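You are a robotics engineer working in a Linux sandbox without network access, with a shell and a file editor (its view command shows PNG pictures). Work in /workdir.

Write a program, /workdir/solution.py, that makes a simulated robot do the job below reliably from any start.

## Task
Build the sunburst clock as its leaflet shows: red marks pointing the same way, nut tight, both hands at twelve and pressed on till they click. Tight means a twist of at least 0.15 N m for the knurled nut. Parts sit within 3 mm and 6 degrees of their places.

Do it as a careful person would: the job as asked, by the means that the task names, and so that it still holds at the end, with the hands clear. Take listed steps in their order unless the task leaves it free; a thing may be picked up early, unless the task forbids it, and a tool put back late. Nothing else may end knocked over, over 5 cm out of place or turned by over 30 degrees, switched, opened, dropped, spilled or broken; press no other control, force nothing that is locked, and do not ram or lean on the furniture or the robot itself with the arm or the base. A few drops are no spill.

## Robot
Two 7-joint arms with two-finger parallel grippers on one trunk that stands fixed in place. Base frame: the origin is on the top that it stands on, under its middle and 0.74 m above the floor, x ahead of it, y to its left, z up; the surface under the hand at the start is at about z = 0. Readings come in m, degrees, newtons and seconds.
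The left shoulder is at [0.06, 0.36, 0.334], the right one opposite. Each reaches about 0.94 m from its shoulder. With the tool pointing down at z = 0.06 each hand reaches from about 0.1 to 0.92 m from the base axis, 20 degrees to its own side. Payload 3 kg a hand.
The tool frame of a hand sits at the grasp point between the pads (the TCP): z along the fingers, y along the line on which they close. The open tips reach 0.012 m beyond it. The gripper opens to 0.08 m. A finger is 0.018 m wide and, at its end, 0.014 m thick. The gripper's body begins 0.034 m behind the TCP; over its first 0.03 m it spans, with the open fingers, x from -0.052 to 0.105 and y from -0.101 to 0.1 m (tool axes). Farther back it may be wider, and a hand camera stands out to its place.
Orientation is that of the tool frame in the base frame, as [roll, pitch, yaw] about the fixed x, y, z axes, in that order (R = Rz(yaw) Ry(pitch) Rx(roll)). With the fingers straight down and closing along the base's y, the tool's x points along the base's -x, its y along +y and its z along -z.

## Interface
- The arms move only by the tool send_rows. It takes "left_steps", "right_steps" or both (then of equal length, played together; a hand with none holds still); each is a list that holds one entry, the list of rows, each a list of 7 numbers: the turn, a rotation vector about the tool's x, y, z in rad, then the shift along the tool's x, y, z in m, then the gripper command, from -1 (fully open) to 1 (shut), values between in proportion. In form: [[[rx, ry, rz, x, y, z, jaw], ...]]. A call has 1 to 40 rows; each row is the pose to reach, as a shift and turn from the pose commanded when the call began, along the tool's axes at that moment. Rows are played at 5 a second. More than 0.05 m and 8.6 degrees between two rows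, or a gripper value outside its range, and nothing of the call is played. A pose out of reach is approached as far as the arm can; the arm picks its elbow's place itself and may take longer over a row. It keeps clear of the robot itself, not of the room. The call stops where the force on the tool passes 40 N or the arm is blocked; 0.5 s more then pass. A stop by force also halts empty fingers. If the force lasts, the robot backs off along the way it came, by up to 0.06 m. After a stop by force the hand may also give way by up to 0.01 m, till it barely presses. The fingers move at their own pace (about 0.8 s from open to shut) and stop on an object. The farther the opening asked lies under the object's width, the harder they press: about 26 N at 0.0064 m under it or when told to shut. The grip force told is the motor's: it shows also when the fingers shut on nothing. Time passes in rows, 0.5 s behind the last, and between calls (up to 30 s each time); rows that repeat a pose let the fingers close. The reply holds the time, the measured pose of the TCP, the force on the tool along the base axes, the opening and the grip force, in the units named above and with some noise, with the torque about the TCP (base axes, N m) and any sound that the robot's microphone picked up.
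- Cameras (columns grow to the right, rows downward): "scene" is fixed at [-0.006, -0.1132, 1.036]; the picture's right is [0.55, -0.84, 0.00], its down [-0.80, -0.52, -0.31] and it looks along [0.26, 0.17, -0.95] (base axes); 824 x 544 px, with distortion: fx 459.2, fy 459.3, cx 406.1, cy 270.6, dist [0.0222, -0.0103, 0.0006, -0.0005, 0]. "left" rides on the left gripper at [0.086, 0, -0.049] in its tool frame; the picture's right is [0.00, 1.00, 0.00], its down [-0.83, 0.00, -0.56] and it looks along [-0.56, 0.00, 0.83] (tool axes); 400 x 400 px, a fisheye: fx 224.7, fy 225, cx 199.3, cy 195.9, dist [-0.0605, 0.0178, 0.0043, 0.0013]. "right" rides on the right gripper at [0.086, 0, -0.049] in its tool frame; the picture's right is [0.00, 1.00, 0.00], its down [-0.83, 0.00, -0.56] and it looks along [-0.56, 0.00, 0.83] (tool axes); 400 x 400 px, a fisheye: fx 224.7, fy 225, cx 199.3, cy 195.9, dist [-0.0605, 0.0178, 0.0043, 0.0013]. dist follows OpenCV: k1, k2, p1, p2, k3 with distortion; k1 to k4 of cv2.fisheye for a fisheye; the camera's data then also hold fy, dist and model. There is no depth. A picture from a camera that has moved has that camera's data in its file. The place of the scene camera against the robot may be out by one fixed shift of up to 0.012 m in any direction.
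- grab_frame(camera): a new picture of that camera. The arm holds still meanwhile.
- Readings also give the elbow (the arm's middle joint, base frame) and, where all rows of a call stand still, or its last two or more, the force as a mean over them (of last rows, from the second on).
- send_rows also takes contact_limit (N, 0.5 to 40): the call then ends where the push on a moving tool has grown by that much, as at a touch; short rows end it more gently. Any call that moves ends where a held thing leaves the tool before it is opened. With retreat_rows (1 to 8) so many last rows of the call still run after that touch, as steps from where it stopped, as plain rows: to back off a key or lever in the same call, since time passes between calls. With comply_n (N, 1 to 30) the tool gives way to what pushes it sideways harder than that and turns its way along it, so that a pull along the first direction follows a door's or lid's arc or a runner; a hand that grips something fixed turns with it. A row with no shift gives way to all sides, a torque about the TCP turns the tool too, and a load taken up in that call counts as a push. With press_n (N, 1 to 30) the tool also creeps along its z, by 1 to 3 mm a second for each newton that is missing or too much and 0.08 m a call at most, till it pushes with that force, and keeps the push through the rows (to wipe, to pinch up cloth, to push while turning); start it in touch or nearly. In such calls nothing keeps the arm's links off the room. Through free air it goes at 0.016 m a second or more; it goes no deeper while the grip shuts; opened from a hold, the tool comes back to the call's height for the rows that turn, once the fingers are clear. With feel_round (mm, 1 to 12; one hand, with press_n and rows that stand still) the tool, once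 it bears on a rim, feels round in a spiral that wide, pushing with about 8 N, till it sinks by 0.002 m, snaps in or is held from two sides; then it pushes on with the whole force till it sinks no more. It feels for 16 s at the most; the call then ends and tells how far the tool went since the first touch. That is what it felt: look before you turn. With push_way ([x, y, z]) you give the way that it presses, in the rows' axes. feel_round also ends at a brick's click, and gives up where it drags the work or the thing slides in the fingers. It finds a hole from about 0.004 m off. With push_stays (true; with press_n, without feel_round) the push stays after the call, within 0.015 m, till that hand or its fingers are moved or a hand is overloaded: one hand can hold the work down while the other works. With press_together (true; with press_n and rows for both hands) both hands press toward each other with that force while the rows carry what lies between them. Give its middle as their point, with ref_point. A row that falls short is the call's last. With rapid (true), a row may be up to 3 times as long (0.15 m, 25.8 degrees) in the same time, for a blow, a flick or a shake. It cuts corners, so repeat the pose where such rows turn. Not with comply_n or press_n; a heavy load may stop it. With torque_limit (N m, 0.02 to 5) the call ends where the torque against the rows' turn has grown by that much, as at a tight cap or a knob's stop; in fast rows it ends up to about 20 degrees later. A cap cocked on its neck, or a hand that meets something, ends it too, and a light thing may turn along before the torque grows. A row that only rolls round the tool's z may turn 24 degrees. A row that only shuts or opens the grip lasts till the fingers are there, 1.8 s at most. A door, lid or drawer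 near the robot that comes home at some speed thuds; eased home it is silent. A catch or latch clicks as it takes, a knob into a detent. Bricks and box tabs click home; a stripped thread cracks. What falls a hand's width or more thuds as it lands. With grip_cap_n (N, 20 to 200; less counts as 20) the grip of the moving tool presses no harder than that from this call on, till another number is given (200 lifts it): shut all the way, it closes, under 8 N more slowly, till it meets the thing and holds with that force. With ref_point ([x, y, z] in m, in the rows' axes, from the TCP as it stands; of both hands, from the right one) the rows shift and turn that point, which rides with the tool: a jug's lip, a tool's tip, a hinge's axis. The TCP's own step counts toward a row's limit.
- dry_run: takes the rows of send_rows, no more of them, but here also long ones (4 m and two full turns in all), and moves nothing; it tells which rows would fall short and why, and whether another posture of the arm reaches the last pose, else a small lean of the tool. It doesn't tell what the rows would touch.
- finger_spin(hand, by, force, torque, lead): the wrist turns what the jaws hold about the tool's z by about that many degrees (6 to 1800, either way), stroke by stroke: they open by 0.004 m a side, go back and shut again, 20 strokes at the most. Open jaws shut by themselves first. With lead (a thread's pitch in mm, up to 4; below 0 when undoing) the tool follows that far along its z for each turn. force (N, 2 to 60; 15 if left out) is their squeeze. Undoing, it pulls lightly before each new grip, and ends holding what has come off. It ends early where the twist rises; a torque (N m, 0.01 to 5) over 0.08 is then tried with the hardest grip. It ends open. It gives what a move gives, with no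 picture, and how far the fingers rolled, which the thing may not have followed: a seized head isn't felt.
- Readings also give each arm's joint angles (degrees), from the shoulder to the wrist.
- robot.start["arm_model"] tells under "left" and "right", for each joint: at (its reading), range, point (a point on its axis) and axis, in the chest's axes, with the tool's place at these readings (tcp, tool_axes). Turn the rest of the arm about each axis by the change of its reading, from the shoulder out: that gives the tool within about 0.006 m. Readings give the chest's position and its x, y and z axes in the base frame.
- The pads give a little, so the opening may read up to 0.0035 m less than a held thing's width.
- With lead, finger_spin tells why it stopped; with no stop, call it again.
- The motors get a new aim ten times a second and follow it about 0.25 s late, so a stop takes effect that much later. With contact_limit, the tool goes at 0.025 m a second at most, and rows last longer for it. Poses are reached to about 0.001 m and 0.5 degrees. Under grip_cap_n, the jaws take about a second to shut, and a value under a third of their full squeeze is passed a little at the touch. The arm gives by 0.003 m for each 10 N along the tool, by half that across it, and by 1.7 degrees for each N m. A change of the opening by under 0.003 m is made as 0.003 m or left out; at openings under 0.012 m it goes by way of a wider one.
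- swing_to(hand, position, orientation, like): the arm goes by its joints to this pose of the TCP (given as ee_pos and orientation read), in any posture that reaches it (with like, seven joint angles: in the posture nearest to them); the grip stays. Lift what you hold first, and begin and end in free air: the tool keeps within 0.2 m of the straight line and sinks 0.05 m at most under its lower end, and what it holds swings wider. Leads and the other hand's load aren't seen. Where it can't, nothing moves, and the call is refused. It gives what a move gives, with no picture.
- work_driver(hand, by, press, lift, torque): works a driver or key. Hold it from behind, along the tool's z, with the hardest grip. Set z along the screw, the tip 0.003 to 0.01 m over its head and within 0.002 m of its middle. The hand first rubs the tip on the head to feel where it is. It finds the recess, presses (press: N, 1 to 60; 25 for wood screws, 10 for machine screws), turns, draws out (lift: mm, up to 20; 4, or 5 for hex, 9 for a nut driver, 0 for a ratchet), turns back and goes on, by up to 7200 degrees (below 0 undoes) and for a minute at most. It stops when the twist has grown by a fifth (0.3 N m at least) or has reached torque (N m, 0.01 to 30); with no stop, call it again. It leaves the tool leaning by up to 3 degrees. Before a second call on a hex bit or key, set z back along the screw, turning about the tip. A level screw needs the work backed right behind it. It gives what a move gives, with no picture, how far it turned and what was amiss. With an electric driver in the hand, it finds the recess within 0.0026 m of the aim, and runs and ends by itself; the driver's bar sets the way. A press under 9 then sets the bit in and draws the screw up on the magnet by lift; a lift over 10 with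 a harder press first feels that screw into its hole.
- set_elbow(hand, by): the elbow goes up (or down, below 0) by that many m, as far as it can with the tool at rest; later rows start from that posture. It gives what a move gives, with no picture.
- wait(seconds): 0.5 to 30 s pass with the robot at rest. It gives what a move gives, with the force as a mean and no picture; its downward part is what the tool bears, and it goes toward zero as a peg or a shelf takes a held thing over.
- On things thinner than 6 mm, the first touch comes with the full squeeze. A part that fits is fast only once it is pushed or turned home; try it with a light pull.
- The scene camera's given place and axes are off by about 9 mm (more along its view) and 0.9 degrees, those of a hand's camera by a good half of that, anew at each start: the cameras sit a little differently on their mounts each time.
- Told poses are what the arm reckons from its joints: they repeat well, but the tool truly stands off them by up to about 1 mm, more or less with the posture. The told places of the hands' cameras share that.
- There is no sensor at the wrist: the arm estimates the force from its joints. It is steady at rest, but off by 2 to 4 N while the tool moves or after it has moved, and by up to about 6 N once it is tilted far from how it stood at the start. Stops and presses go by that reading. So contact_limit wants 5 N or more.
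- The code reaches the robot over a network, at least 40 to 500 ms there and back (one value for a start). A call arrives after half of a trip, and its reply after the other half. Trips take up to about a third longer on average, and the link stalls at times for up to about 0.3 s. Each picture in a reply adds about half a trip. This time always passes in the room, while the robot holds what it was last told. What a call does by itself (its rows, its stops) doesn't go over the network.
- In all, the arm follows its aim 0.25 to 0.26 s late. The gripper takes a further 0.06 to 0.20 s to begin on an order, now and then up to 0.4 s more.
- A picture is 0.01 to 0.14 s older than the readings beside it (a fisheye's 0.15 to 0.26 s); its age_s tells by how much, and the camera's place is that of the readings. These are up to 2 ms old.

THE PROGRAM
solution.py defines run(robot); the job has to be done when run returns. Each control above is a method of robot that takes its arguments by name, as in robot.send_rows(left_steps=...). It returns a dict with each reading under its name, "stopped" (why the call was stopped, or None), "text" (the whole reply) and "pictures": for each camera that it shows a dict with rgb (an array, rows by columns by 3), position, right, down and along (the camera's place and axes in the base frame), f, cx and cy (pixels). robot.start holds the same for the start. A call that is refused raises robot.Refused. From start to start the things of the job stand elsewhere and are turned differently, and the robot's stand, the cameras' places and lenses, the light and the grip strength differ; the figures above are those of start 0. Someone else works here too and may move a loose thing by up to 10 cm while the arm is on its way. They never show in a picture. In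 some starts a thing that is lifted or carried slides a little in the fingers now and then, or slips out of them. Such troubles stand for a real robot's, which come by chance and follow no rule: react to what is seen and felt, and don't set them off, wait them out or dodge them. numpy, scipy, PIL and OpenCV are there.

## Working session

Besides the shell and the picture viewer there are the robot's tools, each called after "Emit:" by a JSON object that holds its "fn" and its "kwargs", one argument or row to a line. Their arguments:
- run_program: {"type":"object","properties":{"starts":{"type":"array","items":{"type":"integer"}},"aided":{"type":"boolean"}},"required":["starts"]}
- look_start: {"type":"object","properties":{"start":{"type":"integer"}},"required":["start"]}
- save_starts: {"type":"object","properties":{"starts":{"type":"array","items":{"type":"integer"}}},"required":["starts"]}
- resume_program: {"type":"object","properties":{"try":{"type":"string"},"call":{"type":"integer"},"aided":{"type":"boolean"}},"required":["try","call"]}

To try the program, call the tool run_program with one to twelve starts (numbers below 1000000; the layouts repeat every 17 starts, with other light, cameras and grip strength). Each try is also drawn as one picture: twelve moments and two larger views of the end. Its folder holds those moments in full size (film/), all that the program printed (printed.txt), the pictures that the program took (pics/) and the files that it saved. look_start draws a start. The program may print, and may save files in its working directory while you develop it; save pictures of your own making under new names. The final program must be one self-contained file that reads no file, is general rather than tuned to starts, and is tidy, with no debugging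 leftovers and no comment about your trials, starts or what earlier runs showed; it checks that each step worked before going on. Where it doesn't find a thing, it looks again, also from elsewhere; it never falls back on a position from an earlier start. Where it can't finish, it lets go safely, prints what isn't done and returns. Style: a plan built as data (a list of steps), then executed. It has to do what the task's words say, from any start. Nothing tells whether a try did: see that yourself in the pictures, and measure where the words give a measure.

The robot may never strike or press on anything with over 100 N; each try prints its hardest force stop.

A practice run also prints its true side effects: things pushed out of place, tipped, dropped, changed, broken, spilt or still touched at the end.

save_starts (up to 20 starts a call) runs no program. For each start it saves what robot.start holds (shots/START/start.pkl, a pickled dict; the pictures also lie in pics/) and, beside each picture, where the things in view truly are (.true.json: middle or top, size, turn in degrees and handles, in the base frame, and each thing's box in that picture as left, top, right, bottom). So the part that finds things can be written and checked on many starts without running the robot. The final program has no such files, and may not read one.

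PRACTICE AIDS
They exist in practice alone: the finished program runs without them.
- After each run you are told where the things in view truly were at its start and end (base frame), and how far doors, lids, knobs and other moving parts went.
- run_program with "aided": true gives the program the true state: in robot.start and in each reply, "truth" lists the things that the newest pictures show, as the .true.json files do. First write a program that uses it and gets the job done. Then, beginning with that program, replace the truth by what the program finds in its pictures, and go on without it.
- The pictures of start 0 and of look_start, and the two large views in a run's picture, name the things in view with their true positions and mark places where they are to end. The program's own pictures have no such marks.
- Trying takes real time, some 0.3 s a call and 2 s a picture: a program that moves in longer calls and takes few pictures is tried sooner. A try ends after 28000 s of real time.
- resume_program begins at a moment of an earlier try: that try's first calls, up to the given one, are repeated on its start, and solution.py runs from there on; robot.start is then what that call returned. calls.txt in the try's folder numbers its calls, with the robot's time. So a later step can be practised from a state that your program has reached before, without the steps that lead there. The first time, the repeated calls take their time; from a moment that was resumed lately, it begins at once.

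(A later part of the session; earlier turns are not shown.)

```bash
cd /workdir; cat src/f_*.py src/g_*.py
```

```text
# ---------------------------------------------------------------- what lies where

TABLE_MIDDLE, TABLE_EXTENT = (0.28, -0.08), (0.38, 0.68)
# Camera places (x, y to the arm's own side, z) and tilts from which the table is seen.
LOOKOUTS = [((0.32, 0.10, 0.40), 10), ((0.17, 0.15, 0.37), 20), ((0.32, 0.42, 0.40), 20)]
# Distance, yaw and tilt of the views of the back that calibrate a camera, with spares.
CALIBRATION_VIEWS = [(0.24, -20, 30), (0.17, -20, 0), (0.16, 70, 15), (0.15, 150, 0),
                     (0.2, 30, 20), (0.19, 110, 10), (0.2, -70, 10), (0.22, 0, 0), (0.22, 90, 0)]
KIT = [(DIAL, 1), (NUT, 1), (MINUTE_HAND, 1), (HOUR_HAND, 1), (BROWN_RAY, 3), (TEAL_RAY, 3)]
RAYS, HANDS = (BROWN_RAY, TEAL_RAY), (HOUR_HAND, MINUTE_HAND)
SMALL = (NUT, *HANDS)
# The heights at which a loose part may lie: table and ray rest; back, rays and dial.
REST_HEIGHT = 0.01
ON_TABLE, ON_CLOCK = (0.0, REST_HEIGHT), (0.018, 0.026, 0.029)
SEARCH_PLACES = list(product((0.42, 0.18), (-0.25, 0.25, -0.5, 0.0, 0.5)))


def apart(a, b):
    return norm(a[:2, 3] - b[:2, 3])


def share_found(thing, pieces):
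    """How much of these pieces of its outline was found, or None if too few were in sight."""
    found = np.concatenate([m.found[pieces[m.pieces]] for m in thing.matches])
    return found.mean() if len(found) >= 5 else None


def is_back(back, heading_known):
    """Whether a fit agrees with the back's rings, its spokes and its red mark."""
    spokes, mark = share_found(back, BACK.edges.bulge > 0), share_found(back, BACK.edges.tone == "red")
    return back.quality > 0.5 and (spokes or 0) > 0.5 and (heading_known if mark is None else mark > 0.4)


class Bench:
    """The arms, and what their cameras have found out about the table."""

    def __init__(self, robot):
        self.room = Room()
        self.arms = {side: Arm(robot, side, self.room) for side in SIDES}
        self.back = None
        self.mounted = []
        self.loose = []
        self.lost = {}
        self.kit_places, self.ray_places = [], []

    def other(self, arm):
        return self.arms[SIDES[1 - SIDES.index(arm.side)]]

    def set_back(self, where):
        self.back = self.room.clock = where

    def clock(self, back):
        """The parts that are on the back, where they are when it lies at this pose."""
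        return [Thing(part.shape, back @ part.pose) for part in self.mounted]

    def covers(self, view, back):
        held = [Thing(view.held.shape, view.tool @ view.held.pose)] if view.held else []
        return self.clock(back) + held

    def fit_back(self, views, guess, spread, reach):
        return fit(BACK, views, guess, spread, reach, self.covers)

    def seek_back(self, view):
        """The back, wherever it lies in this picture, or None."""
        if self.back is None:
            guesses = search(BACK, [view], TABLE_MIDDLE, TABLE_EXTENT, 0.0, 0.004, 3)
        else:
            way = heading(self.back)
            guesses = search(BACK, [view], self.back[:2, 3], 0.13, 0.0, 0.003, 3, (way - 28, way + 28))
        spread = leeway(4, 1.5, 0.3, 2) if view.mount.calibrated else leeway(8, 8, 1, 3)
        nearest = max((self.fit_back([view], guess, spread, 8) for guess in guesses),
                      key=lambda back: back.quality, default=None)
        if nearest is None:
            return None
        for angle in (0, 60, -60, 120, -120, 180):
            back = self.fit_back([view], nearest.pose @ turn("z", angle), spread, 3)
            if is_back(back, self.back is not None and not angle):
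                return back
        return None

    def see_back(self, arm, view):
        """Brings the back's pose up to date; False if the arm had to go and look for it."""
        back = self.fit_back([view], self.back, leeway(2, 1, 0.3, 1), 6)
        back = back if is_back(back, True) else self.seek_back(view)
        if back:
            self.set_back(back.pose)
            return True
        arm.withdraw()
        for view in chain(self.views_of(arm, self.back[:3, 3], 0.28), self.lookouts(arm)):
            back = self.seek_back(view)
            if back:
                self.set_back(back.pose)
                return False
        raise Setback("the clock back is out of sight")

    def views_of(self, arm, place, distance):
        """Pictures of a place from the sides that the arm gets to."""
        self.other(arm).park()
        for yaw in (0, 90, -90, 45, -45, 180):
            for tilt in (15, 35):
                try:
                    arm.swing_to(camera_on(place, distance, yaw, tilt))
                except Setback:
                    continue
                yield arm.look()
                break

    def lookouts(self, arm, places=LOOKOUTS):
        """Takes a picture from each of these places that the arm gets to."""
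        self.other(arm).park()
        for (x, y, z), tilt in places:
            try:
                arm.swing_to(camera_at((x, y if arm.side == "left" else -y, z), 0, tilt))
            except Setback:
                continue
            yield arm.look()

    def find_back_and_leaflet(self):
        for arm in self.arms.values():
            for view in self.lookouts(arm):
                if self.room.leaflet is None:
                    guesses = search(LEAFLET, [view], (0.52, -0.1), (0.2, 0.36), 0.0, 0.004, 1, (-25, 25))
                    leaflets = [fit(LEAFLET, [view], guess, leeway(10, 6, 1, 3), 8) for guess in guesses]
                    if leaflets and leaflets[0].quality > 0.75:
                        self.room.leaflet = level(leaflets[0].pose, 0.0)
                back = self.seek_back(view)
                if back:
                    self.set_back(level(back.pose, 0.0))
                if self.back is not None and self.room.leaflet is not None:
                    return
        if self.back is None:
            raise Setback("the clock back was not found")

    def calibrate(self, arm):
        """Learns how the arm's camera sits, from views of the back."""
        self.other(arm).park()
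        views, backs = [], []
        for distance, yaw, tilt in CALIBRATION_VIEWS * 2:
            try:
                arm.swing_to(camera_on(carry(self.back, (0, 0, 0.018)), distance,
                                       -yaw if arm.side == "left" else yaw, tilt))
            except Setback:
                continue
            view = arm.look()
            back = self.seek_back(view)
            if back is None:
                continue
            if apart(back.pose, self.back) > 0.03:
                views, backs = [], []
            self.set_back(level(back.pose, 0.0))
            views, backs = views[-3:] + [view], backs[-3:] + [back]
            if len(views) == 4:
                error, where, worst = calibrate(views, backs)
                if worst < 0.7:
                    arm.mount.error, arm.mount.calibrated = error, True
                    backs = [self.fit_back([view], where, leeway(1, 1, 0.3, 0.3), 2) for view in views]
                    arm.mount.error, where, _ = calibrate(views, backs)
                    return self.set_back(where)
        raise Setback(f"the {arm.side} camera could not be calibrated")

    def vacant(self, places, keep_off=0.11):
        """Where a part could lie that is not yet known, at least keep_off from the clock's axis."""
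        vacant = norm(places - self.back[:2, 3], axis=-1) >= keep_off
        for x, y, radius in ((0.05, 0.36, 0.08), (0.05, -0.36, 0.08), (-0.01, 0, 0.06)):
            vacant &= norm(places - (x, y), axis=-1) > radius
        if self.room.leaflet is not None:
            x, y = np.moveaxis((places - self.room.leaflet[:2, 3]) @ self.room.leaflet[:2, :2], -1, 0)
            vacant &= (x < 0) | (abs(y) > LEAFLET_WIDTH / 2)
        for thing in self.loose:
            outline = carry(thing.pose, thing.shape.corners)[:, :2]
            for corner in np.linspace(outline, outline.mean(0), 6).reshape(-1, 2):
                vacant &= norm(places - corner, axis=-1) > 0.012
        return vacant

    def seek(self, shape, views, count, centre=TABLE_MIDDLE, extent=TABLE_EXTENT, heights=(0.0,), shun=()):
        """Notes up to so many more loose parts of a shape, away from the places to shun."""
        shun = [*shun, *(part.pose for part in self.clock(self.back) if part.shape is shape)]
        things = []
        for z in heights:
            def vacant(places):
                free = self.vacant(places, 0.0 if z > REST_HEIGHT else 0.065 if len(heights) > 1 else 0.11)
                for where in shun:
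                    free &= norm(places - where[:2, 3], axis=-1) > 0.015
                return free

            guesses = search(shape, views, centre, extent, z, 0.003 if shape is DIAL else 0.002, 4 * count + 2,
                             vacant=vacant)
            things += [fit(shape, views, guess, leeway(3, 0.5, 0.3, 6), 3) for guess in guesses]
        found = []
        for thing in sorted(things, key=lambda thing: -thing.quality):
            if thing.quality > 0.5 and len(found) < count and self.vacant(thing.pose[:2, 3], 0.0):
                found.append(Thing(shape, level(thing.pose, thing.pose[2, 3]), thing.quality))
                self.loose.append(found[-1])
        return found

    def seek_near(self, shape, place, shun=()):
        """Looks closely round a place for one more loose part of a shape."""
        on_clock = norm(place[:2] - self.back[:2, 3]) < 0.2
        for arm in sorted(self.arms.values(), key=lambda arm: abs(ROOT[arm.side][1, 3] - place[1])):
            views = list(islice(self.views_of(arm, np.r_[place[:2], 0.0], 0.25), 2))
            if views:
                back = on_clock and self.seek_back(views[-1])
                if back:
                    self.set_back(back.pose)
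                found = self.seek(shape, views, 1, place[:2], 0.15, ON_TABLE + ON_CLOCK * int(on_clock), shun)
                if found:
                    return found
        return []

    def look_for(self, shape):
        """Finds a part that is missing: where it was last seen, then all over the table, then more closely."""
        lost = self.lost.get(shape, [])
        found = self.seek_near(shape, lost[-1][:3, 3]) if lost else []
        if not found:
            views = [view for arm in self.arms.values() for view in self.lookouts(arm)]
            found = self.seek(shape, views, 1, heights=ON_TABLE, shun=lost)
        for place in [self.back[:2, 3], *SEARCH_PLACES]:
            found = found or self.seek_near(shape, np.array(place))
        if not found:
            raise Setback(f"no {shape.name} was found")
        return found

    def lose(self, shape, where):
        """Notes that a part is not, or no longer, at this pose."""
        self.lost.setdefault(shape, []).append(where)

    def survey(self, step):
        """Finds the back and the leaflet, calibrates both cameras, and finds the loose parts."""
        for arm in self.arms.values():
            arm.rise(max(0.36 - arm.tool[2, 3], 0.01), 0.04)
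        self.find_back_and_leaflet()
        views = []
        for arm in self.arms.values():
            if not arm.mount.calibrated:
                self.calibrate(arm)
            views += self.lookouts(arm)
        self.loose = []
        for shape, count in KIT:
            self.seek(shape, views, count, heights=(REST_HEIGHT if shape in RAYS else 0.0,))
        self.kit_places = [thing.pose[:2, 3] for thing in self.loose if thing.shape not in RAYS]
        self.ray_places = [thing.pose for thing in self.loose if thing.shape in RAYS]
        if self.ray_places:
            self.room.clutter = level(np.median(self.ray_places, 0), 0.0) @ shift(0.095)


# ---------------------------------------------------------------- taking hold

HOVER = 0.06
TIP_CLEARANCE = 1.6 * MM
TOUCH = 6.0

# The tool's pose in the part's frame, the part's width there, and how much is against that grip.
Grip = namedtuple("Grip", "tool width drawback")
Choice = namedtuple("Choice", "cost thing arm grip posture parked")


def grip_at(x, y, floor, yaw, tilt, width, drawback):
    """A grip with the fingers' lowest corner just above the floor and their pads over x, y."""
    sine, cosine = np.sin(np.radians(tilt)), np.cos(np.radians(tilt))
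    height = floor + TIP_CLEARANCE + TIP * cosine + 0.009 * abs(sine)
    tool = shift(x, y, height) @ turn("z", yaw) @ shift(0.002 * sine) @ downward(0, tilt)
    return Grip(tool, width, drawback + (1.5 + abs(tilt) / 10 if tilt else 0))


def grips(shape):
    tilts, yaws = (0, -10, 15, 30), range(-180, 180, 15)
    if shape in RAYS:
        def width(x):
            return 2 * np.interp(x - np.clip(x, -0.009, 0.009), *shape.corners[2::-1, :2].T)

        found = [grip_at(x, 0, 0, yaw, tilt, width(x), yaw / 200 + max(-60 * x, 100 * x))
                 for x, yaw, tilt in product((0, -0.025, -0.043, -0.054, 0.025, 0.045), (0, 180), (*tilts, 38))
                 if x < shape.corners[0, 0]]
    elif shape is DIAL:
        found = [grip_at(*spun((0.055, 0), angle), 0.003, angle + side, tilt, 0.005, 0)
                 for angle, side, tilt in product(yaws, (90, -90), tilts)]
    elif shape is NUT:
        found = [grip_at(0, 0, 0, yaw, tilt, 0.026, 0) for yaw, tilt in product(yaws, tilts)]
    else:
        found = [grip_at(0, 0, 0, yaw, tilt, 0.012, 4 * np.sin(np.radians(yaw)) ** 2 + (180 - abs(yaw)) / 200)
                 for yaw, tilt in product(yaws, tilts)]
    return sorted(found, key=lambda grip: grip.drawback)


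def opening_for(shape, grip):
    return grip.width + (0.0055 if shape in RAYS else 0.011)


def finger_points(gap):
    """Points on the ends of the open fingers, in the tool's frame."""
    across = np.linspace(gap / 2, gap / 2 + 0.015, 5)
    return np.array(list(product(np.linspace(-0.01, 0.01, 6), np.r_[across, -across], [TIP])))


def lifted(frame, by=HOVER):
    return shift(z=by) @ frame


def flat(thing):
    return level(thing.pose, thing.pose[2, 3])


class Picker(Bench):
    """Picks loose parts up and lays them down."""

    def __init__(self, robot):
        super().__init__(robot)
        self.barred = []
        self.taken_from = None

    def fingers_fit(self, thing, tool, gap):
        points = carry(tool, finger_points(gap))
        for other in [*self.loose, Thing(BACK, self.back), *self.clock(self.back)]:
            local = carry(inv(other.pose), points)
            tops = other.shape.top_at(local)
            if other is not thing and ((tops > 0) & (local[:, 2] < tops + 0.5 * MM)).any():
                return False
        return True

    def posture_over(self, arm, tool, near):
        """Cost and posture above a pose, from which the tool can go straight down to it."""
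        return self.room.best_posture(arm.side, [tool, lifted(tool)], near)

    def misgiving(self, arm, tool):
        """A cost for poses near those at which this step has already failed."""
        return sum(8 * np.exp(-apart(tool, failed) / 0.03 - angle_of(inv(tool) @ failed) / 30)
                   for side, failed in self.barred if side == arm.side)

    def choose(self, things, place):
        """The best part, arm and grip; with a place on the back, one that can also set it there."""
        best = Choice(np.inf, None, None, None, None, None)
        standing = dict(self.room.postures)
        for parked, arm in product(range(len(PARKED)), self.arms.values()):
            self.room.postures.update(standing)
            self.room.postures[self.other(arm).side] = PARKED[parked]
            for thing, grip in product(things, grips(things[0].shape)):
                tool = thing.pose @ grip.tool
                cost = grip.drawback + 1.5 * bool(parked) + (arm.posture[0] < -35) + self.misgiving(arm, tool)
                if cost + 1 > best.cost or not self.fingers_fit(thing, tool, opening_for(thing.shape, grip)):
                    continue
                strain, posture = self.posture_over(arm, tool, arm.posture)
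                cost += strain
                if cost < best.cost and place is not None:
                    cost += self.posture_over(arm, self.back @ place @ grip.tool, posture)[0]
                if cost < best.cost:
                    best = Choice(cost, thing, arm, grip, posture, PARKED[parked])
        self.room.postures.update(standing)
        return best if best.thing else None

    def recognise(self, shape, view, near):
        """The best fit of a shape in a close picture, near a pose."""
        guesses = [near, *search(shape, [view], near[:2, 3], 0.025, near[2, 3], 0.0015, 2)]
        return max((fit(shape, [view], guess, leeway(3, 0.6, 0.3, 3), 6) for guess in guesses),
                   key=lambda thing: thing.quality)

    def confirm(self, thing, view):
        """Brings a loose part and its neighbours up to date; False if it is not where it was taken to be."""
        before, seen = thing.pose, self.recognise(thing.shape, view, thing.pose)
        if thing.shape in HANDS:
            rival = self.recognise(HANDS[1 - HANDS.index(thing.shape)], view, before)
            if rival.quality > max(seen.quality + 0.03, 0.6):
                self.loose = [other for other in self.loose if other.shape is not rival.shape]
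                self.loose.append(Thing(rival.shape, flat(rival)))
                seen.quality = 0.0
        if seen.quality < 0.5:
            self.loose.remove(thing)
            self.lose(thing.shape, before)
            return False
        for other in self.loose:
            if other is not thing and apart(other.pose, before) < 0.08:
                neighbour = fit(other.shape, [view], other.pose, leeway(2, 0.5, 0.3, 2), 4)
                other.pose = flat(neighbour) if neighbour.quality > 0.7 else other.pose
        thing.pose = flat(seen)
        if thing.shape is NUT:
            thing.pose[:3, :3] = before[:3, :3]
        return apart(thing.pose, before) < 0.012 and angle_of(inv(before) @ thing.pose) < 8

    def approach(self, shape, place):
        """Brings an arm above a loose part; returns the choice and the picture from there."""
        for _ in range(5):
            things = [thing for thing in self.loose if thing.shape is shape] or self.look_for(shape)
            choice = self.choose(things, place) or self.choose(things, None)
            if choice is None:
                self.loose = [thing for thing in self.loose if thing.shape is not shape]
                self.lose(shape, things[0].pose)
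                raise Setback(f"the {shape.name} is out of reach")
            _, thing, arm, grip, posture, parked = choice
            self.barred.append((arm.side, thing.pose @ grip.tool))
            self.other(arm).park(parked)
            arm.jaw = opening_for(shape, grip)
            arm.rows([np.eye(4)])
            arm.swing(posture)
            view = arm.look()
            if self.confirm(thing, view) and self.fingers_fit(thing, thing.pose @ grip.tool, arm.jaw):
                return choice, view
            self.barred.pop()
        raise Setback(f"the {shape.name} is not where it was seen")

    def feel_height(self, arm, thing, grip):
        """The height of what a small part lies on, by a light touch of the fingertips beside it."""
        arm.glide(lifted(thing.pose @ grip.tool, -4 * MM), 2 * MM, contact_limit=TOUCH)
        arm.press(4)
        height = arm.tool[2, 3] - grip.tool[2, 3] + TIP_CLEARANCE
        arm.ease()
        if abs(height - thing.pose[2, 3]) > 2.5 * MM:
            raise Setback(f"the fingers met something beside the {thing.shape.name}")
        return height

    def pick(self, shape, place):
        """Picks up a loose part for a place on the back and returns the arm that holds it."""
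        (_, thing, arm, grip, _, _), high = self.approach(shape, place)
        arm.move(lifted(thing.pose @ grip.tool, 0.016), 0.005, contact_limit=TOUCH + 2)
        views = [high, arm.look()]
        seen = fit(shape, views[1:], thing.pose, leeway(1, 0.5, 0.3, 1), 4)
        if seen.quality < 0.5:
            self.barred.pop()
            raise Setback(f"the {shape.name} moved as the hand came")
        if shape in SMALL:
            where, spread = level(seen.pose, self.feel_height(arm, thing, grip)), leeway(1, 0.02, 0.1, 2)
        else:
            where, spread = flat(seen), leeway(1, 0.7, 0.3, 1)
        thing.pose = flat(fit(shape, views, where, spread, 3))
        arm.move(thing.pose @ grip.tool, 0.003, contact_limit=TOUCH + 1)
        arm.set_jaw(0.0)
        view = arm.look()
        seen = fit(shape, [view], thing.pose, leeway(1, 0.02 if shape in SMALL else 0.1, 0.3, 2), 4)
        if seen.quality < 0.4 or not -0.004 < arm.gap - grip.width < 0.003:
            raise Setback(f"the fingers did not close well on the {shape.name}")
        self.barred.pop()
        self.loose.remove(thing)
        self.taken_from = thing.pose
        arm.held = Thing(shape, inv(view.tool) @ seen.pose)
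        arm.held_gap = arm.gap
        arm.rise(HOVER, 0.015)
        return arm

    def check_hold(self, arm):
        """Raises a setback, and notes where to look, if the part has left the fingers."""
        if arm.held is not None and arm.gap < arm.held_gap - 0.003:
            shape, arm.held = arm.held.shape, None
            self.lose(shape, arm.tool)
            raise Setback(f"the {shape.name} slipped out of the fingers")

    def let_go(self, arm):
        arm.set_jaw(arm.gap + 0.01)
        arm.held = None
        arm.withdraw()

    def free_spots(self, shape):
        """Poses with room for a part: on the rays' rest, or among the places where the other parts lay."""
        spots, outline = self.ray_places, shape.corners
        if shape not in RAYS:
            spots = [shift(*np.mean(three, 0)) @ turn("z", angle) for angle in range(0, 360, 45)
                     for three in combinations_with_replacement(self.kit_places, 3)]
            outline = np.vstack([outline, np.c_[circle(0.025)[::30], np.zeros(7)]])
        middle = np.mean(spots, 0) if spots else None
        return (spot for spot in sorted(spots, key=lambda spot: apart(spot, middle))
                if self.vacant(carry(spot, outline)[:, :2], 0.11 if shape in RAYS else 0.165).all())

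    def set_down(self, arm, first=()):
        """Lays what the arm holds on the first free spot that it reaches, or else back where it was."""
        for spot in chain(first, self.free_spots(arm.held.shape), [self.taken_from]):
            goal = spot @ inv(arm.held.pose)
            posture = self.posture_over(arm, goal, arm.posture)[1]
            if posture is not None:
                arm.swing(posture)
                self.check_hold(arm)
                arm.glide(lifted(goal, -2 * MM), 0.003, contact_limit=TOUCH)
                self.loose.append(Thing(arm.held.shape, spot))
                return self.let_go(arm)
        raise Setback(f"there is no free spot for the {arm.held.shape.name}")
```

```bash
cd /workdir; cat src/h_*.py src/i_*.py; cat dev/spy.py dev/reach.py
```

```text
# ---------------------------------------------------------------- building the clock

PIN_TOP, SHAFT_TOP, DIAL_FACE, HUB_HEIGHT = 0.025, 0.056, 0.029, 0.009
NUT_OPENING, BESIDE_SHAFT = 0.036, 0.0055
NUT_GRIP_HEIGHT = DIAL_FACE + 0.0035 + TIP
STROKE = 180.0
# The clock lies loose, so it is pressed onto the table through the nut while that is turned.
HOLD_DOWN = 15.0
TIGHT = 0.24
GRIP_PRESSES, TIP_PRESSES = (16, 19, 22), (22, 26, 30, 34)
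# The ways in which a part may have slid in the fingers, in the tool's frame.
SLIDES = [np.eye(4), *(shift(x, 0, z) for x, z in product((-0.005, 0, 0.005), (-0.004, 0.004))),
          *(shift(z=0.008) @ turn(axis, angle) @ shift(z=-0.008)
            for axis, angle in product("yz", (-32, -24, -16, -8, 8, 16, 24, 32)))]


class Job(Picker):
    """The steps of the plan."""

    def see_held(self, arm, view):
        """Brings the pose of the part in the fingers up to date."""
        def fit_held(guess, spread, reach):
            return fit(shape, [view], guess, spread, reach, carrier=lambda view: view.tool)

        self.check_hold(arm)
        shape, before = arm.held.shape, arm.held.pose
        held = fit_held(before, leeway(1, 0.05, 0.5, 2) if shape in SMALL else leeway(1, 0.3, 1, 2), 4)
        if held.quality < 0.6 or apart(held.pose, before) > 1.2 * MM:
            slid = max((fit_held(slide @ before, leeway(2, 2, 3, 4), 8) for slide in SLIDES),
                       key=lambda thing: thing.quality)
            held = slid if slid.quality > held.quality + 0.08 else held
        if held.quality < 0.45:
            raise Setback(f"the {shape.name} has shifted in the fingers")
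        if shape is NUT:
            held.pose = held.pose @ turn("z", -heading(inv(before) @ held.pose))
        arm.held = view.held = held

    def see_both(self, arm):
        """Looks at the held part and at the back; False if the back has moved too far to go straight on."""
        view, before = arm.look(), self.back
        self.see_held(arm, view)
        return self.see_back(arm, view) and apart(before, self.back) < 0.012

    def goal(self, arm, place, above=0.0):
        """The tool pose that has the held part so far above its place."""
        return self.back @ lifted(place, above) @ inv(arm.held.pose)

    def offset(self, arm, place):
        """The held part's pose in the frame of its place."""
        return inv(self.back @ place) @ arm.tool @ arm.held.pose

    def carry_over(self, arm, place):
        """Brings the held part above its place, wherever the back now lies."""
        for _ in range(4):
            posture = self.posture_over(arm, self.goal(arm, place), arm.posture)[1]
            if posture is None:
                self.set_down(arm)
                raise Setback("the part has to be taken another way round")
            arm.swing(posture)
            if self.see_both(arm) and arm.at(self.goal(arm, place, HOVER), 0.012):
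                return
        raise Setback("the clock back does not stay in place")

    def lower(self, arm, place, play):
        """Lowers the held part over its pins or shaft till it is within play of its place."""
        entry = (PIN_TOP if arm.held.shape in RAYS else SHAFT_TOP) - place[2, 3]

        def stuck():
            self.check_hold(arm)
            return self.offset(arm, place)[2, 3] > play

        for spiral in (2.0, 3.0, 4.0):
            arm.move(self.goal(arm, place, entry + 0.004), 0.005, contact_limit=TOUCH + 2)
            if not self.see_both(arm):
                raise Setback("the clock back moved as the part came")
            arm.move(self.goal(arm, place, entry + 0.002))
            arm.glide(self.goal(arm, place, -MM), MM, contact_limit=TOUCH)
            for options in ({}, {"feel_round": spiral}):
                if stuck():
                    arm.press(8, [np.eye(4)] * 12, **options)
                    arm.ease()
            if not stuck():
                return
            arm.rise(entry + 0.004 - self.offset(arm, place)[2, 3], 0.003)
        raise Setback(f"the {arm.held.shape.name} does not go down to its place")

    def in_place(self, part, view):
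        seen = fit(part.shape, [view], self.back @ part.pose, leeway(2, 1.5, 1.5, 2), 4)
        off = inv(self.back @ part.pose) @ seen.pose
        return (seen.quality > 0.5 and norm(off[:2, 3]) < 0.0025 and off[2, 3] < 0.003 and lean(off) < 3.5
                and (part.shape is NUT or abs(heading(off)) < 5))

    def check_placed(self, arm):
        """Looks, from up to three sides, whether the part that was let go last is at its place."""
        part = self.mounted[-1]
        for view in chain([arm.look()], islice(self.views_of(arm, carry(self.back, part.pose[:3, 3]), 0.17), 2)):
            if self.see_back(arm, view) and self.in_place(part, view):
                return
        self.mounted.pop()
        self.lose(part.shape, self.back @ part.pose)
        raise Setback(f"the {part.shape.name} is not at its place")

    def lay(self, step):
        """Lays a ray, the dial or the nut on the back."""
        arm = self.pick(step.shape, step.place)
        self.carry_over(arm, step.place)
        self.lower(arm, step.place, 1.2 * MM if step.shape is NUT else 1.8 * MM)
        self.let_go(arm)
        self.mounted.append(Thing(step.shape, step.place))
        self.check_placed(arm)

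    def on_axis(self, height, yaw):
        return shift(*carry(self.back, (0, 0, height))) @ downward(yaw)

    def stand_on_axis(self, height, gap, stroke):
        """Brings a hand over the clock's axis, with room to go down to a height and roll there by a stroke."""
        standing, options = dict(self.room.postures), []
        for arm, yaw in product(self.arms.values(), range(-180, 180, 20)):
            self.room.postures.update({**standing, self.other(arm).side: PARKED[0]})
            start = self.on_axis(height, yaw)
            tools = [start @ turn("z", stroke), start @ turn("z", stroke / 2), start, lifted(start)]
            cost, posture = self.room.best_posture(arm.side, tools, arm.posture)
            options.append((cost + (arm.posture[0] < -35) + self.misgiving(arm, start), yaw, arm, posture))
        self.room.postures.update(standing)
        _, yaw, arm, posture = min(options, key=lambda option: option[:2])
        if posture is None:
            raise Setback("the clock is out of reach")
        self.barred.append((arm.side, self.on_axis(height, yaw)))
        self.other(arm).park()
        arm.set_jaw(gap)
        arm.swing(posture)
        before = self.back
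        if not self.see_back(arm, arm.look()) or apart(before, self.back) > 0.012:
            raise Setback("the clock back moved as the hand came")
        arm.move(self.on_axis(height + 0.016, yaw), 0.005, contact_limit=TOUCH + 2)
        return arm, yaw

    def nut_height(self, arm):
        """How high the nut's underside is over the dial's face."""
        view, before = arm.look(), self.back
        if not self.see_back(arm, view) or apart(before, self.back) > 0.004:
            raise Setback("the clock back moved under the hand")
        seen = max((fit(NUT, [view], self.back @ shift(z=DIAL_FACE + z * MM), leeway(0.2, 1.5, 0.1, 1), 3)
                    for z in (1, 4, 7)), key=lambda thing: thing.quality)
        if seen.quality < 0.45:
            raise Setback("the nut is not seen on its thread")
        height = (inv(self.back) @ seen.pose)[2, 3]
        self.mounted[-1].pose = shift(z=height)
        return height - DIAL_FACE

    def grip_nut(self, arm):
        arm.set_jaw(0.0)
        if abs(arm.gap - 0.025) > 0.003:
            raise Setback("the fingers did not close well on the nut")

    def release_nut(self, arm, yaw, back_to=None):
        """Opens, comes back to the grip's height, and rolls to an angle of the stroke if one is given."""
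        arm.ease()
        arm.set_jaw(NUT_OPENING)
        start = self.on_axis(NUT_GRIP_HEIGHT, yaw)
        rolled = (heading(inv(start) @ arm.aim) + 45) % 360 - 45
        back_to = rolled if back_to is None else back_to
        stops = [start @ turn("z", angle) for angle in np.linspace(rolled, back_to, 2 + int(abs(rolled - back_to) / 22))]
        arm.rows([inv(arm.aim) @ stop for stop in stops])
        if not arm.at(stops[-1]):
            arm.move(stops[-1])

    def wring(self, arm, yaw, idle):
        """Turns on in small steps; True once the mean twist, over its idle reading, shows the nut tight."""
        twists, force = [], HOLD_DOWN
        for _ in range(45):
            arm.press(force, [turn("z", 1), turn("z", 2.5), turn("z", 2.5)])
            twists.append(arm.torque - idle)
            if (inv(self.back) @ arm.tool)[2, 3] < NUT_GRIP_HEIGHT - 0.0025:
                # The fingers have slid down the nut, and their tips would rub on the dial.
                self.release_nut(arm, yaw)
                self.grip_nut(arm)
                twists, force = [], max(force - 1, 11)
            if len(twists) >= 5 and np.mean(twists[-5:]) >= TIGHT:
                return True
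            if len(twists) >= 12 and np.mean(twists[-8:]) < 0.06:
                break
        return False

    def tighten(self, step):
        """Runs the nut down its thread, stroke by stroke, and turns it tight."""
        arm, yaw = self.stand_on_axis(NUT_GRIP_HEIGHT, NUT_OPENING, STROKE)
        arm.move(self.on_axis(NUT_GRIP_HEIGHT, yaw), 0.002, contact_limit=TOUCH + 1)
        idle, height, seated = [arm.torque], self.mounted[-1].pose[2, 3] - DIAL_FACE, False
        for stroke in range(30):
            self.grip_nut(arm)
            if seated:
                tight, resisted = self.wring(arm, yaw, np.median(idle)), False
            else:
                rows = 10 if height > 4.5 * MM else 20
                turns = [turn("z", STROKE * (row + 1) / rows) for row in range(rows)]
                tight, resisted = False, bool(arm.press(HOLD_DOWN, turns, torque_limit=0.22))
                idle += [] if resisted else [arm.torque]
            self.release_nut(arm, yaw, 0.0)
            if seated or resisted or stroke % 4 == 3:
                height = self.nut_height(arm)
                if tight and height < 2 * MM:
                    return arm.withdraw()
                arm.move(self.on_axis(NUT_GRIP_HEIGHT, yaw))
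            seated = resisted and height < 2 * MM
        raise Setback("the nut does not get tight")

    def press_home(self, arm, forces, clicks):
        """Presses harder and harder till a further click is heard."""
        for force in forces:
            if arm.clicks == clicks:
                arm.press(force, [np.eye(4)] * 6)
        height = (inv(self.back) @ arm.tool)[2, 3]
        arm.ease()
        return height

    def push_with_tips(self, place):
        """Pushes a hub home with the fingertips, close beside the shaft, and returns the arm."""
        home = place[2, 3] + HUB_HEIGHT + TIP
        arm, yaw = self.stand_on_axis(home, BESIDE_SHAFT, 0.0)
        clicks = arm.clicks
        arm.glide(self.on_axis(home - MM, yaw), MM, contact_limit=TOUCH)
        height = self.press_home(arm, TIP_PRESSES, clicks)
        if arm.clicks == clicks and abs(height - home) > 0.7 * MM:
            raise Setback("it did not click")
        arm.withdraw()
        return arm

    def press_on(self, step):
        """Sets a hand on its shaft, pointing at twelve, and presses it till it clicks."""
        clicked = False
        if self.mounted[-1].shape is not step.shape:
            arm = self.pick(step.shape, step.place)
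            self.carry_over(arm, step.place)
            clicks = arm.clicks
            self.lower(arm, step.place, 2.5 * MM)
            if arm.clicks == clicks and self.see_both(arm):
                hub = arm.aim @ arm.held.pose
                arm.glide(hub @ turn("z", -heading(self.offset(arm, step.place))) @ inv(arm.held.pose))
            self.press_home(arm, GRIP_PRESSES, clicks)
            clicked = arm.clicks > clicks
            self.let_go(arm)
            self.mounted.append(Thing(step.shape, step.place))
        self.check_placed(arm if clicked else self.push_with_tips(step.place))

    def stand_clear(self, step):
        for arm in self.arms.values():
            arm.withdraw()
            arm.park()

    def recover(self):
        """After a setback: puts down what is held and brings the hands up, empty."""
        for arm in self.arms.values():
            try:
                self.check_hold(arm)
                if arm.held is None and arm.jaw == 0:
                    arm.ease()
                    arm.set_jaw(arm.gap + 0.006)
                arm.withdraw()
                if arm.held is not None:
                    in_the_way = arm.held.shape in RAYS or apart(self.taken_from, self.back) < 0.17
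                    self.set_down(arm, [] if in_the_way else [self.taken_from])
            except Setback as setback:
                print(f"While recovering: {setback}")

    def carry_out(self, step):
        """Tries a step till it has worked; False if it does not."""
        self.barred = []
        for _ in range(ATTEMPTS):
            try:
                step.action(self, step)
                return True
            except Setback as setback:
                print(f"{step.name}: {setback}")
                self.recover()
        return False


# ---------------------------------------------------------------- the plan

Step = namedtuple("Step", "name action shape place", defaults=(None, None))
ATTEMPTS = 8


def ray_step(shape, hour):
    return Step(f"{shape.name} at {hour}", Job.lay, shape, turn("z", -30 * hour) @ shift(0.088, 0, 0.018))


STAND_CLEAR = Step("hands clear", Job.stand_clear)
PLAN = [
    Step("parts found", Job.survey),
    *(ray_step(BROWN_RAY, hour) for hour in (12, 4, 8)),
    *(ray_step(TEAL_RAY, hour) for hour in (2, 6, 10)),
    Step("dial on, red marks the same way", Job.lay, DIAL, shift(z=0.026)),
    Step("nut on its thread", Job.lay, NUT, shift(z=0.0363)),
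    Step("nut tight", Job.tighten),
    Step("hour hand at twelve", Job.press_on, HOUR_HAND, shift(z=0.039)),
    Step("minute hand at twelve", Job.press_on, MINUTE_HAND, shift(z=0.048)),
    STAND_CLEAR,
]


def run(robot):
    job = Job(robot)
    for number, step in enumerate(PLAN):
        if not job.carry_out(step):
            job.carry_out(STAND_CLEAR)
            print("Not done:", "; ".join(left.name for left in PLAN[number:]))
            return
    print("The clock is built.")
"""dev instrumentation: logs fits and replies to log.txt, keeps pictures with truth, stores state per step"""
import sys,time,pickle,traceback; sys.path[:0]=['/workdir','/workdir/dev']
import clock as C, numpy as np
np.set_printoptions(precision=2,suppress=True,linewidth=200)
SC=np.array([1e3]*3+[57.3]*3)
SH={x.name:x for x in(C.BACK,C.DIAL,C.NUT,C.BROWN_RAY,C.TEAL_RAY,C.HOUR_HAND,C.MINUTE_HAND,C.LEAFLET)}
LOG=None
def log(*a):
    global LOG
    LOG=LOG or open('log.txt','w'); print(*a,file=LOG,flush=True)
class Spy:
    def __init__(s,robot):
        s._r=robot; s.start=robot.start; s.Refused=robot.Refused; s.n=0; s.truth=robot.start.get('truth'); s.fits=[]; s.views={}; s.t=0
    def __getattr__(s,name):
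        f=getattr(s._r,name)
        def call(**kw):
            s.n+=1
            try: r=f(**kw)
            except s.Refused as e: log(f' #{s.n} {name} REFUSED {e}'); raise
            if name=='grab_frame': s.truth=r.get('truth')
            else:
                side=kw.get('hand') or ('left' if 'left_steps' in kw else 'right'); s.t=r['t']
                opt={k:v for k,v in kw.items() if k not in('hand','left_steps','right_steps','position','orientation','like','push_way')}
                extra=[l[:110] for l in r['text'].split('\n') if not l.startswith(('left','right','chest','t:'))]
                who=sys._getframe(1)
                while who.f_code.co_name in('rows','glide','move','rise','press','set_jaw','swing'): last=who.f_code.co_name; who=who.f_back
                if opt or extra or r['stopped']: log(f" #{s.n} {who.f_code.co_name} {side[0]} {opt} z={r[side+'_ee_pos'][2]*1e3:.1f} F={r[side+'_force']} T={r[side+'_ft_torque'][2]} gap={r[side+'_finger_gap']}/{r[side+'_grip_force']} {extra or ''}")
            return r
        return call
def wrapm(cls,name,after):
    f=getattr(cls,name)
    def g(self,*a,**k):
        r=f(self,*a,**k); after(self,r,*a); return r
    setattr(cls,name,g)
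def install(robot):
    spy=Spy(robot); fit0=C.fit; V0=C.View.__init__
    def init(self,picture,*a,**k):
        V0(self,picture,*a,**k); self.pic=picture; self.n=spy.n; self.truth=spy.truth
    C.View.__init__=init
    def fit(shape,views,guess,spread,reach=4.,covers=lambda v,w:(),carrier=None):
        t=fit0(shape,views,guess,spread,reach,covers,carrier or (lambda v:np.eye(4)))
        who=sys._getframe(1)
        while who.f_code.co_name in('fit_back','<genexpr>'): who=who.f_back
        if views[0].mount.calibrated and (who.f_code.co_name!='seek' or t.quality>.45):
            log(f"   fit#{views[-1].n} {who.f_code.co_name} {shape.name} q={t.quality:.2f} n={sum(len(m.found) for m in t.matches)} d={C.untwist(C.inv(guess)@t.pose)*SC} at={t.pose[:3,3]*1e3}")
            spy.fits.append(dict(who=who.f_code.co_name,shape=shape.name,held=carrier is not None,guess=guess,pose=t.pose,q=t.quality,spread=spread,reach=reach,views=[v.n for v in views],covers=[[(c.shape.name,c.pose) for c in covers(v,t.pose)] for v in views]))
        for v in views: spy.views[v.n]=dict(pic=v.pic,gap=v.gap,error=v.mount.error,truth=v.truth)
        return t
    C.fit=fit
    wrapm(C.Picker,'choose',lambda j,r,*a: log('choice',r and (r.arm.side,round(r.cost,1),round(r.grip.drawback,1),round(C.heading(r.grip.tool)),r.posture.round(),r.parked[0])))
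    wrapm(C.Job,'offset',lambda j,r,*a: log('   offset',C.untwist(r)*SC))
    wrapm(C.Job,'nut_height',lambda j,r,*a: log('   nut height',round(r*1e3,2),[(t['yaw'],t['foot_top_z'][0]) for t in spy.truth or [] if t['name'] in('knurled nut','clock back')]))
    spy.save=lambda: pickle.dump(dict(fits=spy.fits,views=spy.views),open('fits.pkl','wb'))
    return spy
def restore(job,path):
    s=pickle.load(open(path,'rb'))
    job.set_back(s['back']); job.loose=[C.Thing(SH[n],p) for n,p in s['loose']]; job.mounted=[C.Thing(SH[n],p) for n,p in s['mounted']]
    job.room.leaflet=s['leaflet']; job.room.clutter=s['clutter']; job.kit_places=s.get('kit',[t.pose[:2,3] for t in job.loose]); job.ray_places=s.get('rays',[])
    for k,a in job.arms.items(): a.mount.error,a.offsets,a.jaw=s['err'][k]; a.mount.calibrated=True; a.read(a.reply)
def store(job,spy,path='state.pkl'):
    pickle.dump(dict(back=job.back,loose=[(t.shape.name,t.pose) for t in job.loose],mounted=[(t.shape.name,t.pose) for t in job.mounted],leaflet=job.room.leaflet,clutter=job.room.clutter,kit=job.kit_places,rays=job.ray_places,err={s:(a.mount.error,a.offsets,a.jaw) for s,a in job.arms.items()},n=spy.n),open(path,'wb'))
def run(robot,state=None,first=0,last=99,prepare=None):
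    spy=install(robot); job=C.Job(spy); t0=time.time()
    try:
        if state: restore(job,state)
        if prepare: prepare(job)
        for k,step in list(enumerate(C.PLAN))[first:last+1]:
            log(f'== {k} {step.name} call {spy.n} t={spy.t} real={time.time()-t0:.0f}')
            if not job.carry_out(step): print('GAVE UP at',step.name); job.carry_out(C.STAND_CLEAR); break
            store(job,spy,f'state{k}.pkl')
        else: print('done',round(time.time()-t0),'s')
    except Exception: traceback.print_exc(file=sys.stdout)
    spy.save()
import sys,json,pickle,time; from pv import *
class R:
    class Refused(Exception): pass
def truths(k):
    out={}
    for c in('left','right','scene'):
        for t in json.load(open(f'/workdir/shots/{k}/pics/000_{c}.true.json'))['things']: out[(t['name'],tuple(t['centre']))]=t
    return list(out.values())
def make(k):
    r=R(); r.start=pickle.load(open(f'/workdir/shots/{k}/start.pkl','rb')); j=Job(r); T=truths(k)
    try: T=get(k)['truth']+[t for s in get(k)['shots'] for t in s['truth']]+T
    except Exception: pass
    seen=[]
    for t in T:
        if t['name'] not in SH: continue
        sh=SH[t['name']]; P=true_pose(t)
        if any(s is sh and (sh not in RAYS or apart(p,P)<.02) for s,p in seen): continue
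        seen.append((sh,P))
        if sh is BACK: j.set_back(P)
        elif sh is LEAFLET: j.room.leaflet=P
        else: j.loose.append(Thing(sh,P))
    j.kit_places=[t.pose[:2,3] for t in j.loose if t.shape not in RAYS]
    j.ray_places=[t.pose for t in j.loose if t.shape in RAYS]
    j.room.clutter=level(np.median([t.pose for t in j.loose if t.shape in RAYS],0),0.)@shift(.095)
    for s in SIDES: j.room.postures[s]=PARKED[0].copy()
    return j
if __name__=='__main__':
  for k in map(int,sys.argv[1:]):
    j=make(k); line=f'{k}: n={len(j.loose)} back={j.back[:2,3]*1e3} '; t0=time.time()
    for step in PLAN[1:-1]:
        if step.shape is None:
            best=[]
            for arm,yaw in product(j.arms.values(),range(-180,180,20)):
                j.room.postures[j.other(arm).side]=PARKED[0]
                st=j.on_axis(NUT_GRIP_HEIGHT,yaw); best.append((j.room.best_posture(arm.side,[st@turn('z',STROKE),st@turn('z',STROKE/2),st,lifted(st)],arm.posture)[0],arm.side[0]))
            line+=f' tight:{min(best)[0]:.1f}{min(best)[1]}'; continue
        th=[t for t in j.loose if t.shape is step.shape]
        if not th: line+=' MISSING'; continue
        c=j.choose(th,step.place); two=''
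        if c is None: c=j.choose(th,None); two='(2)'
        if c is None: line+=' NONE '+step.name; continue
        j.room.postures[j.other(c.arm).side]=c.parked
        a=c.arm; a.gap=opening_for(step.shape,c.grip)
        r1=j.room.route(a.side,c.posture,a.load(),a.chance); j.room.postures[a.side]=c.posture
        a.held=Thing(step.shape,inv(c.grip.tool)); a.gap=c.grip.width
        j.loose.remove(c.thing)
        p2=j.posture_over(a,j.back@step.place@c.grip.tool,c.posture)[1]
        r2=p2 is not None and j.room.route(a.side,p2,a.load(),a.chance)
        spot=next((s for s in j.free_spots(step.shape) if j.posture_over(a,s@c.grip.tool,a.posture)[1] is not None),None)
        if p2 is not None: j.room.postures[a.side]=p2
        a.held=None; j.mounted.append(Thing(step.shape,step.place))
        line+=f" {step.name.split()[1][:1] if step.shape in RAYS else step.name[:4]}{two}:{c.cost:.1f}{a.side[0]}{c.parked[0]:.0f}/{len(r1) if r1 else 'X'}{len(r2) if r2 else 'X'}{'' if spot is not None else ' NOSPOT'}"
    print(line,f'{time.time()-t0:.0f}s',flush=True)
```

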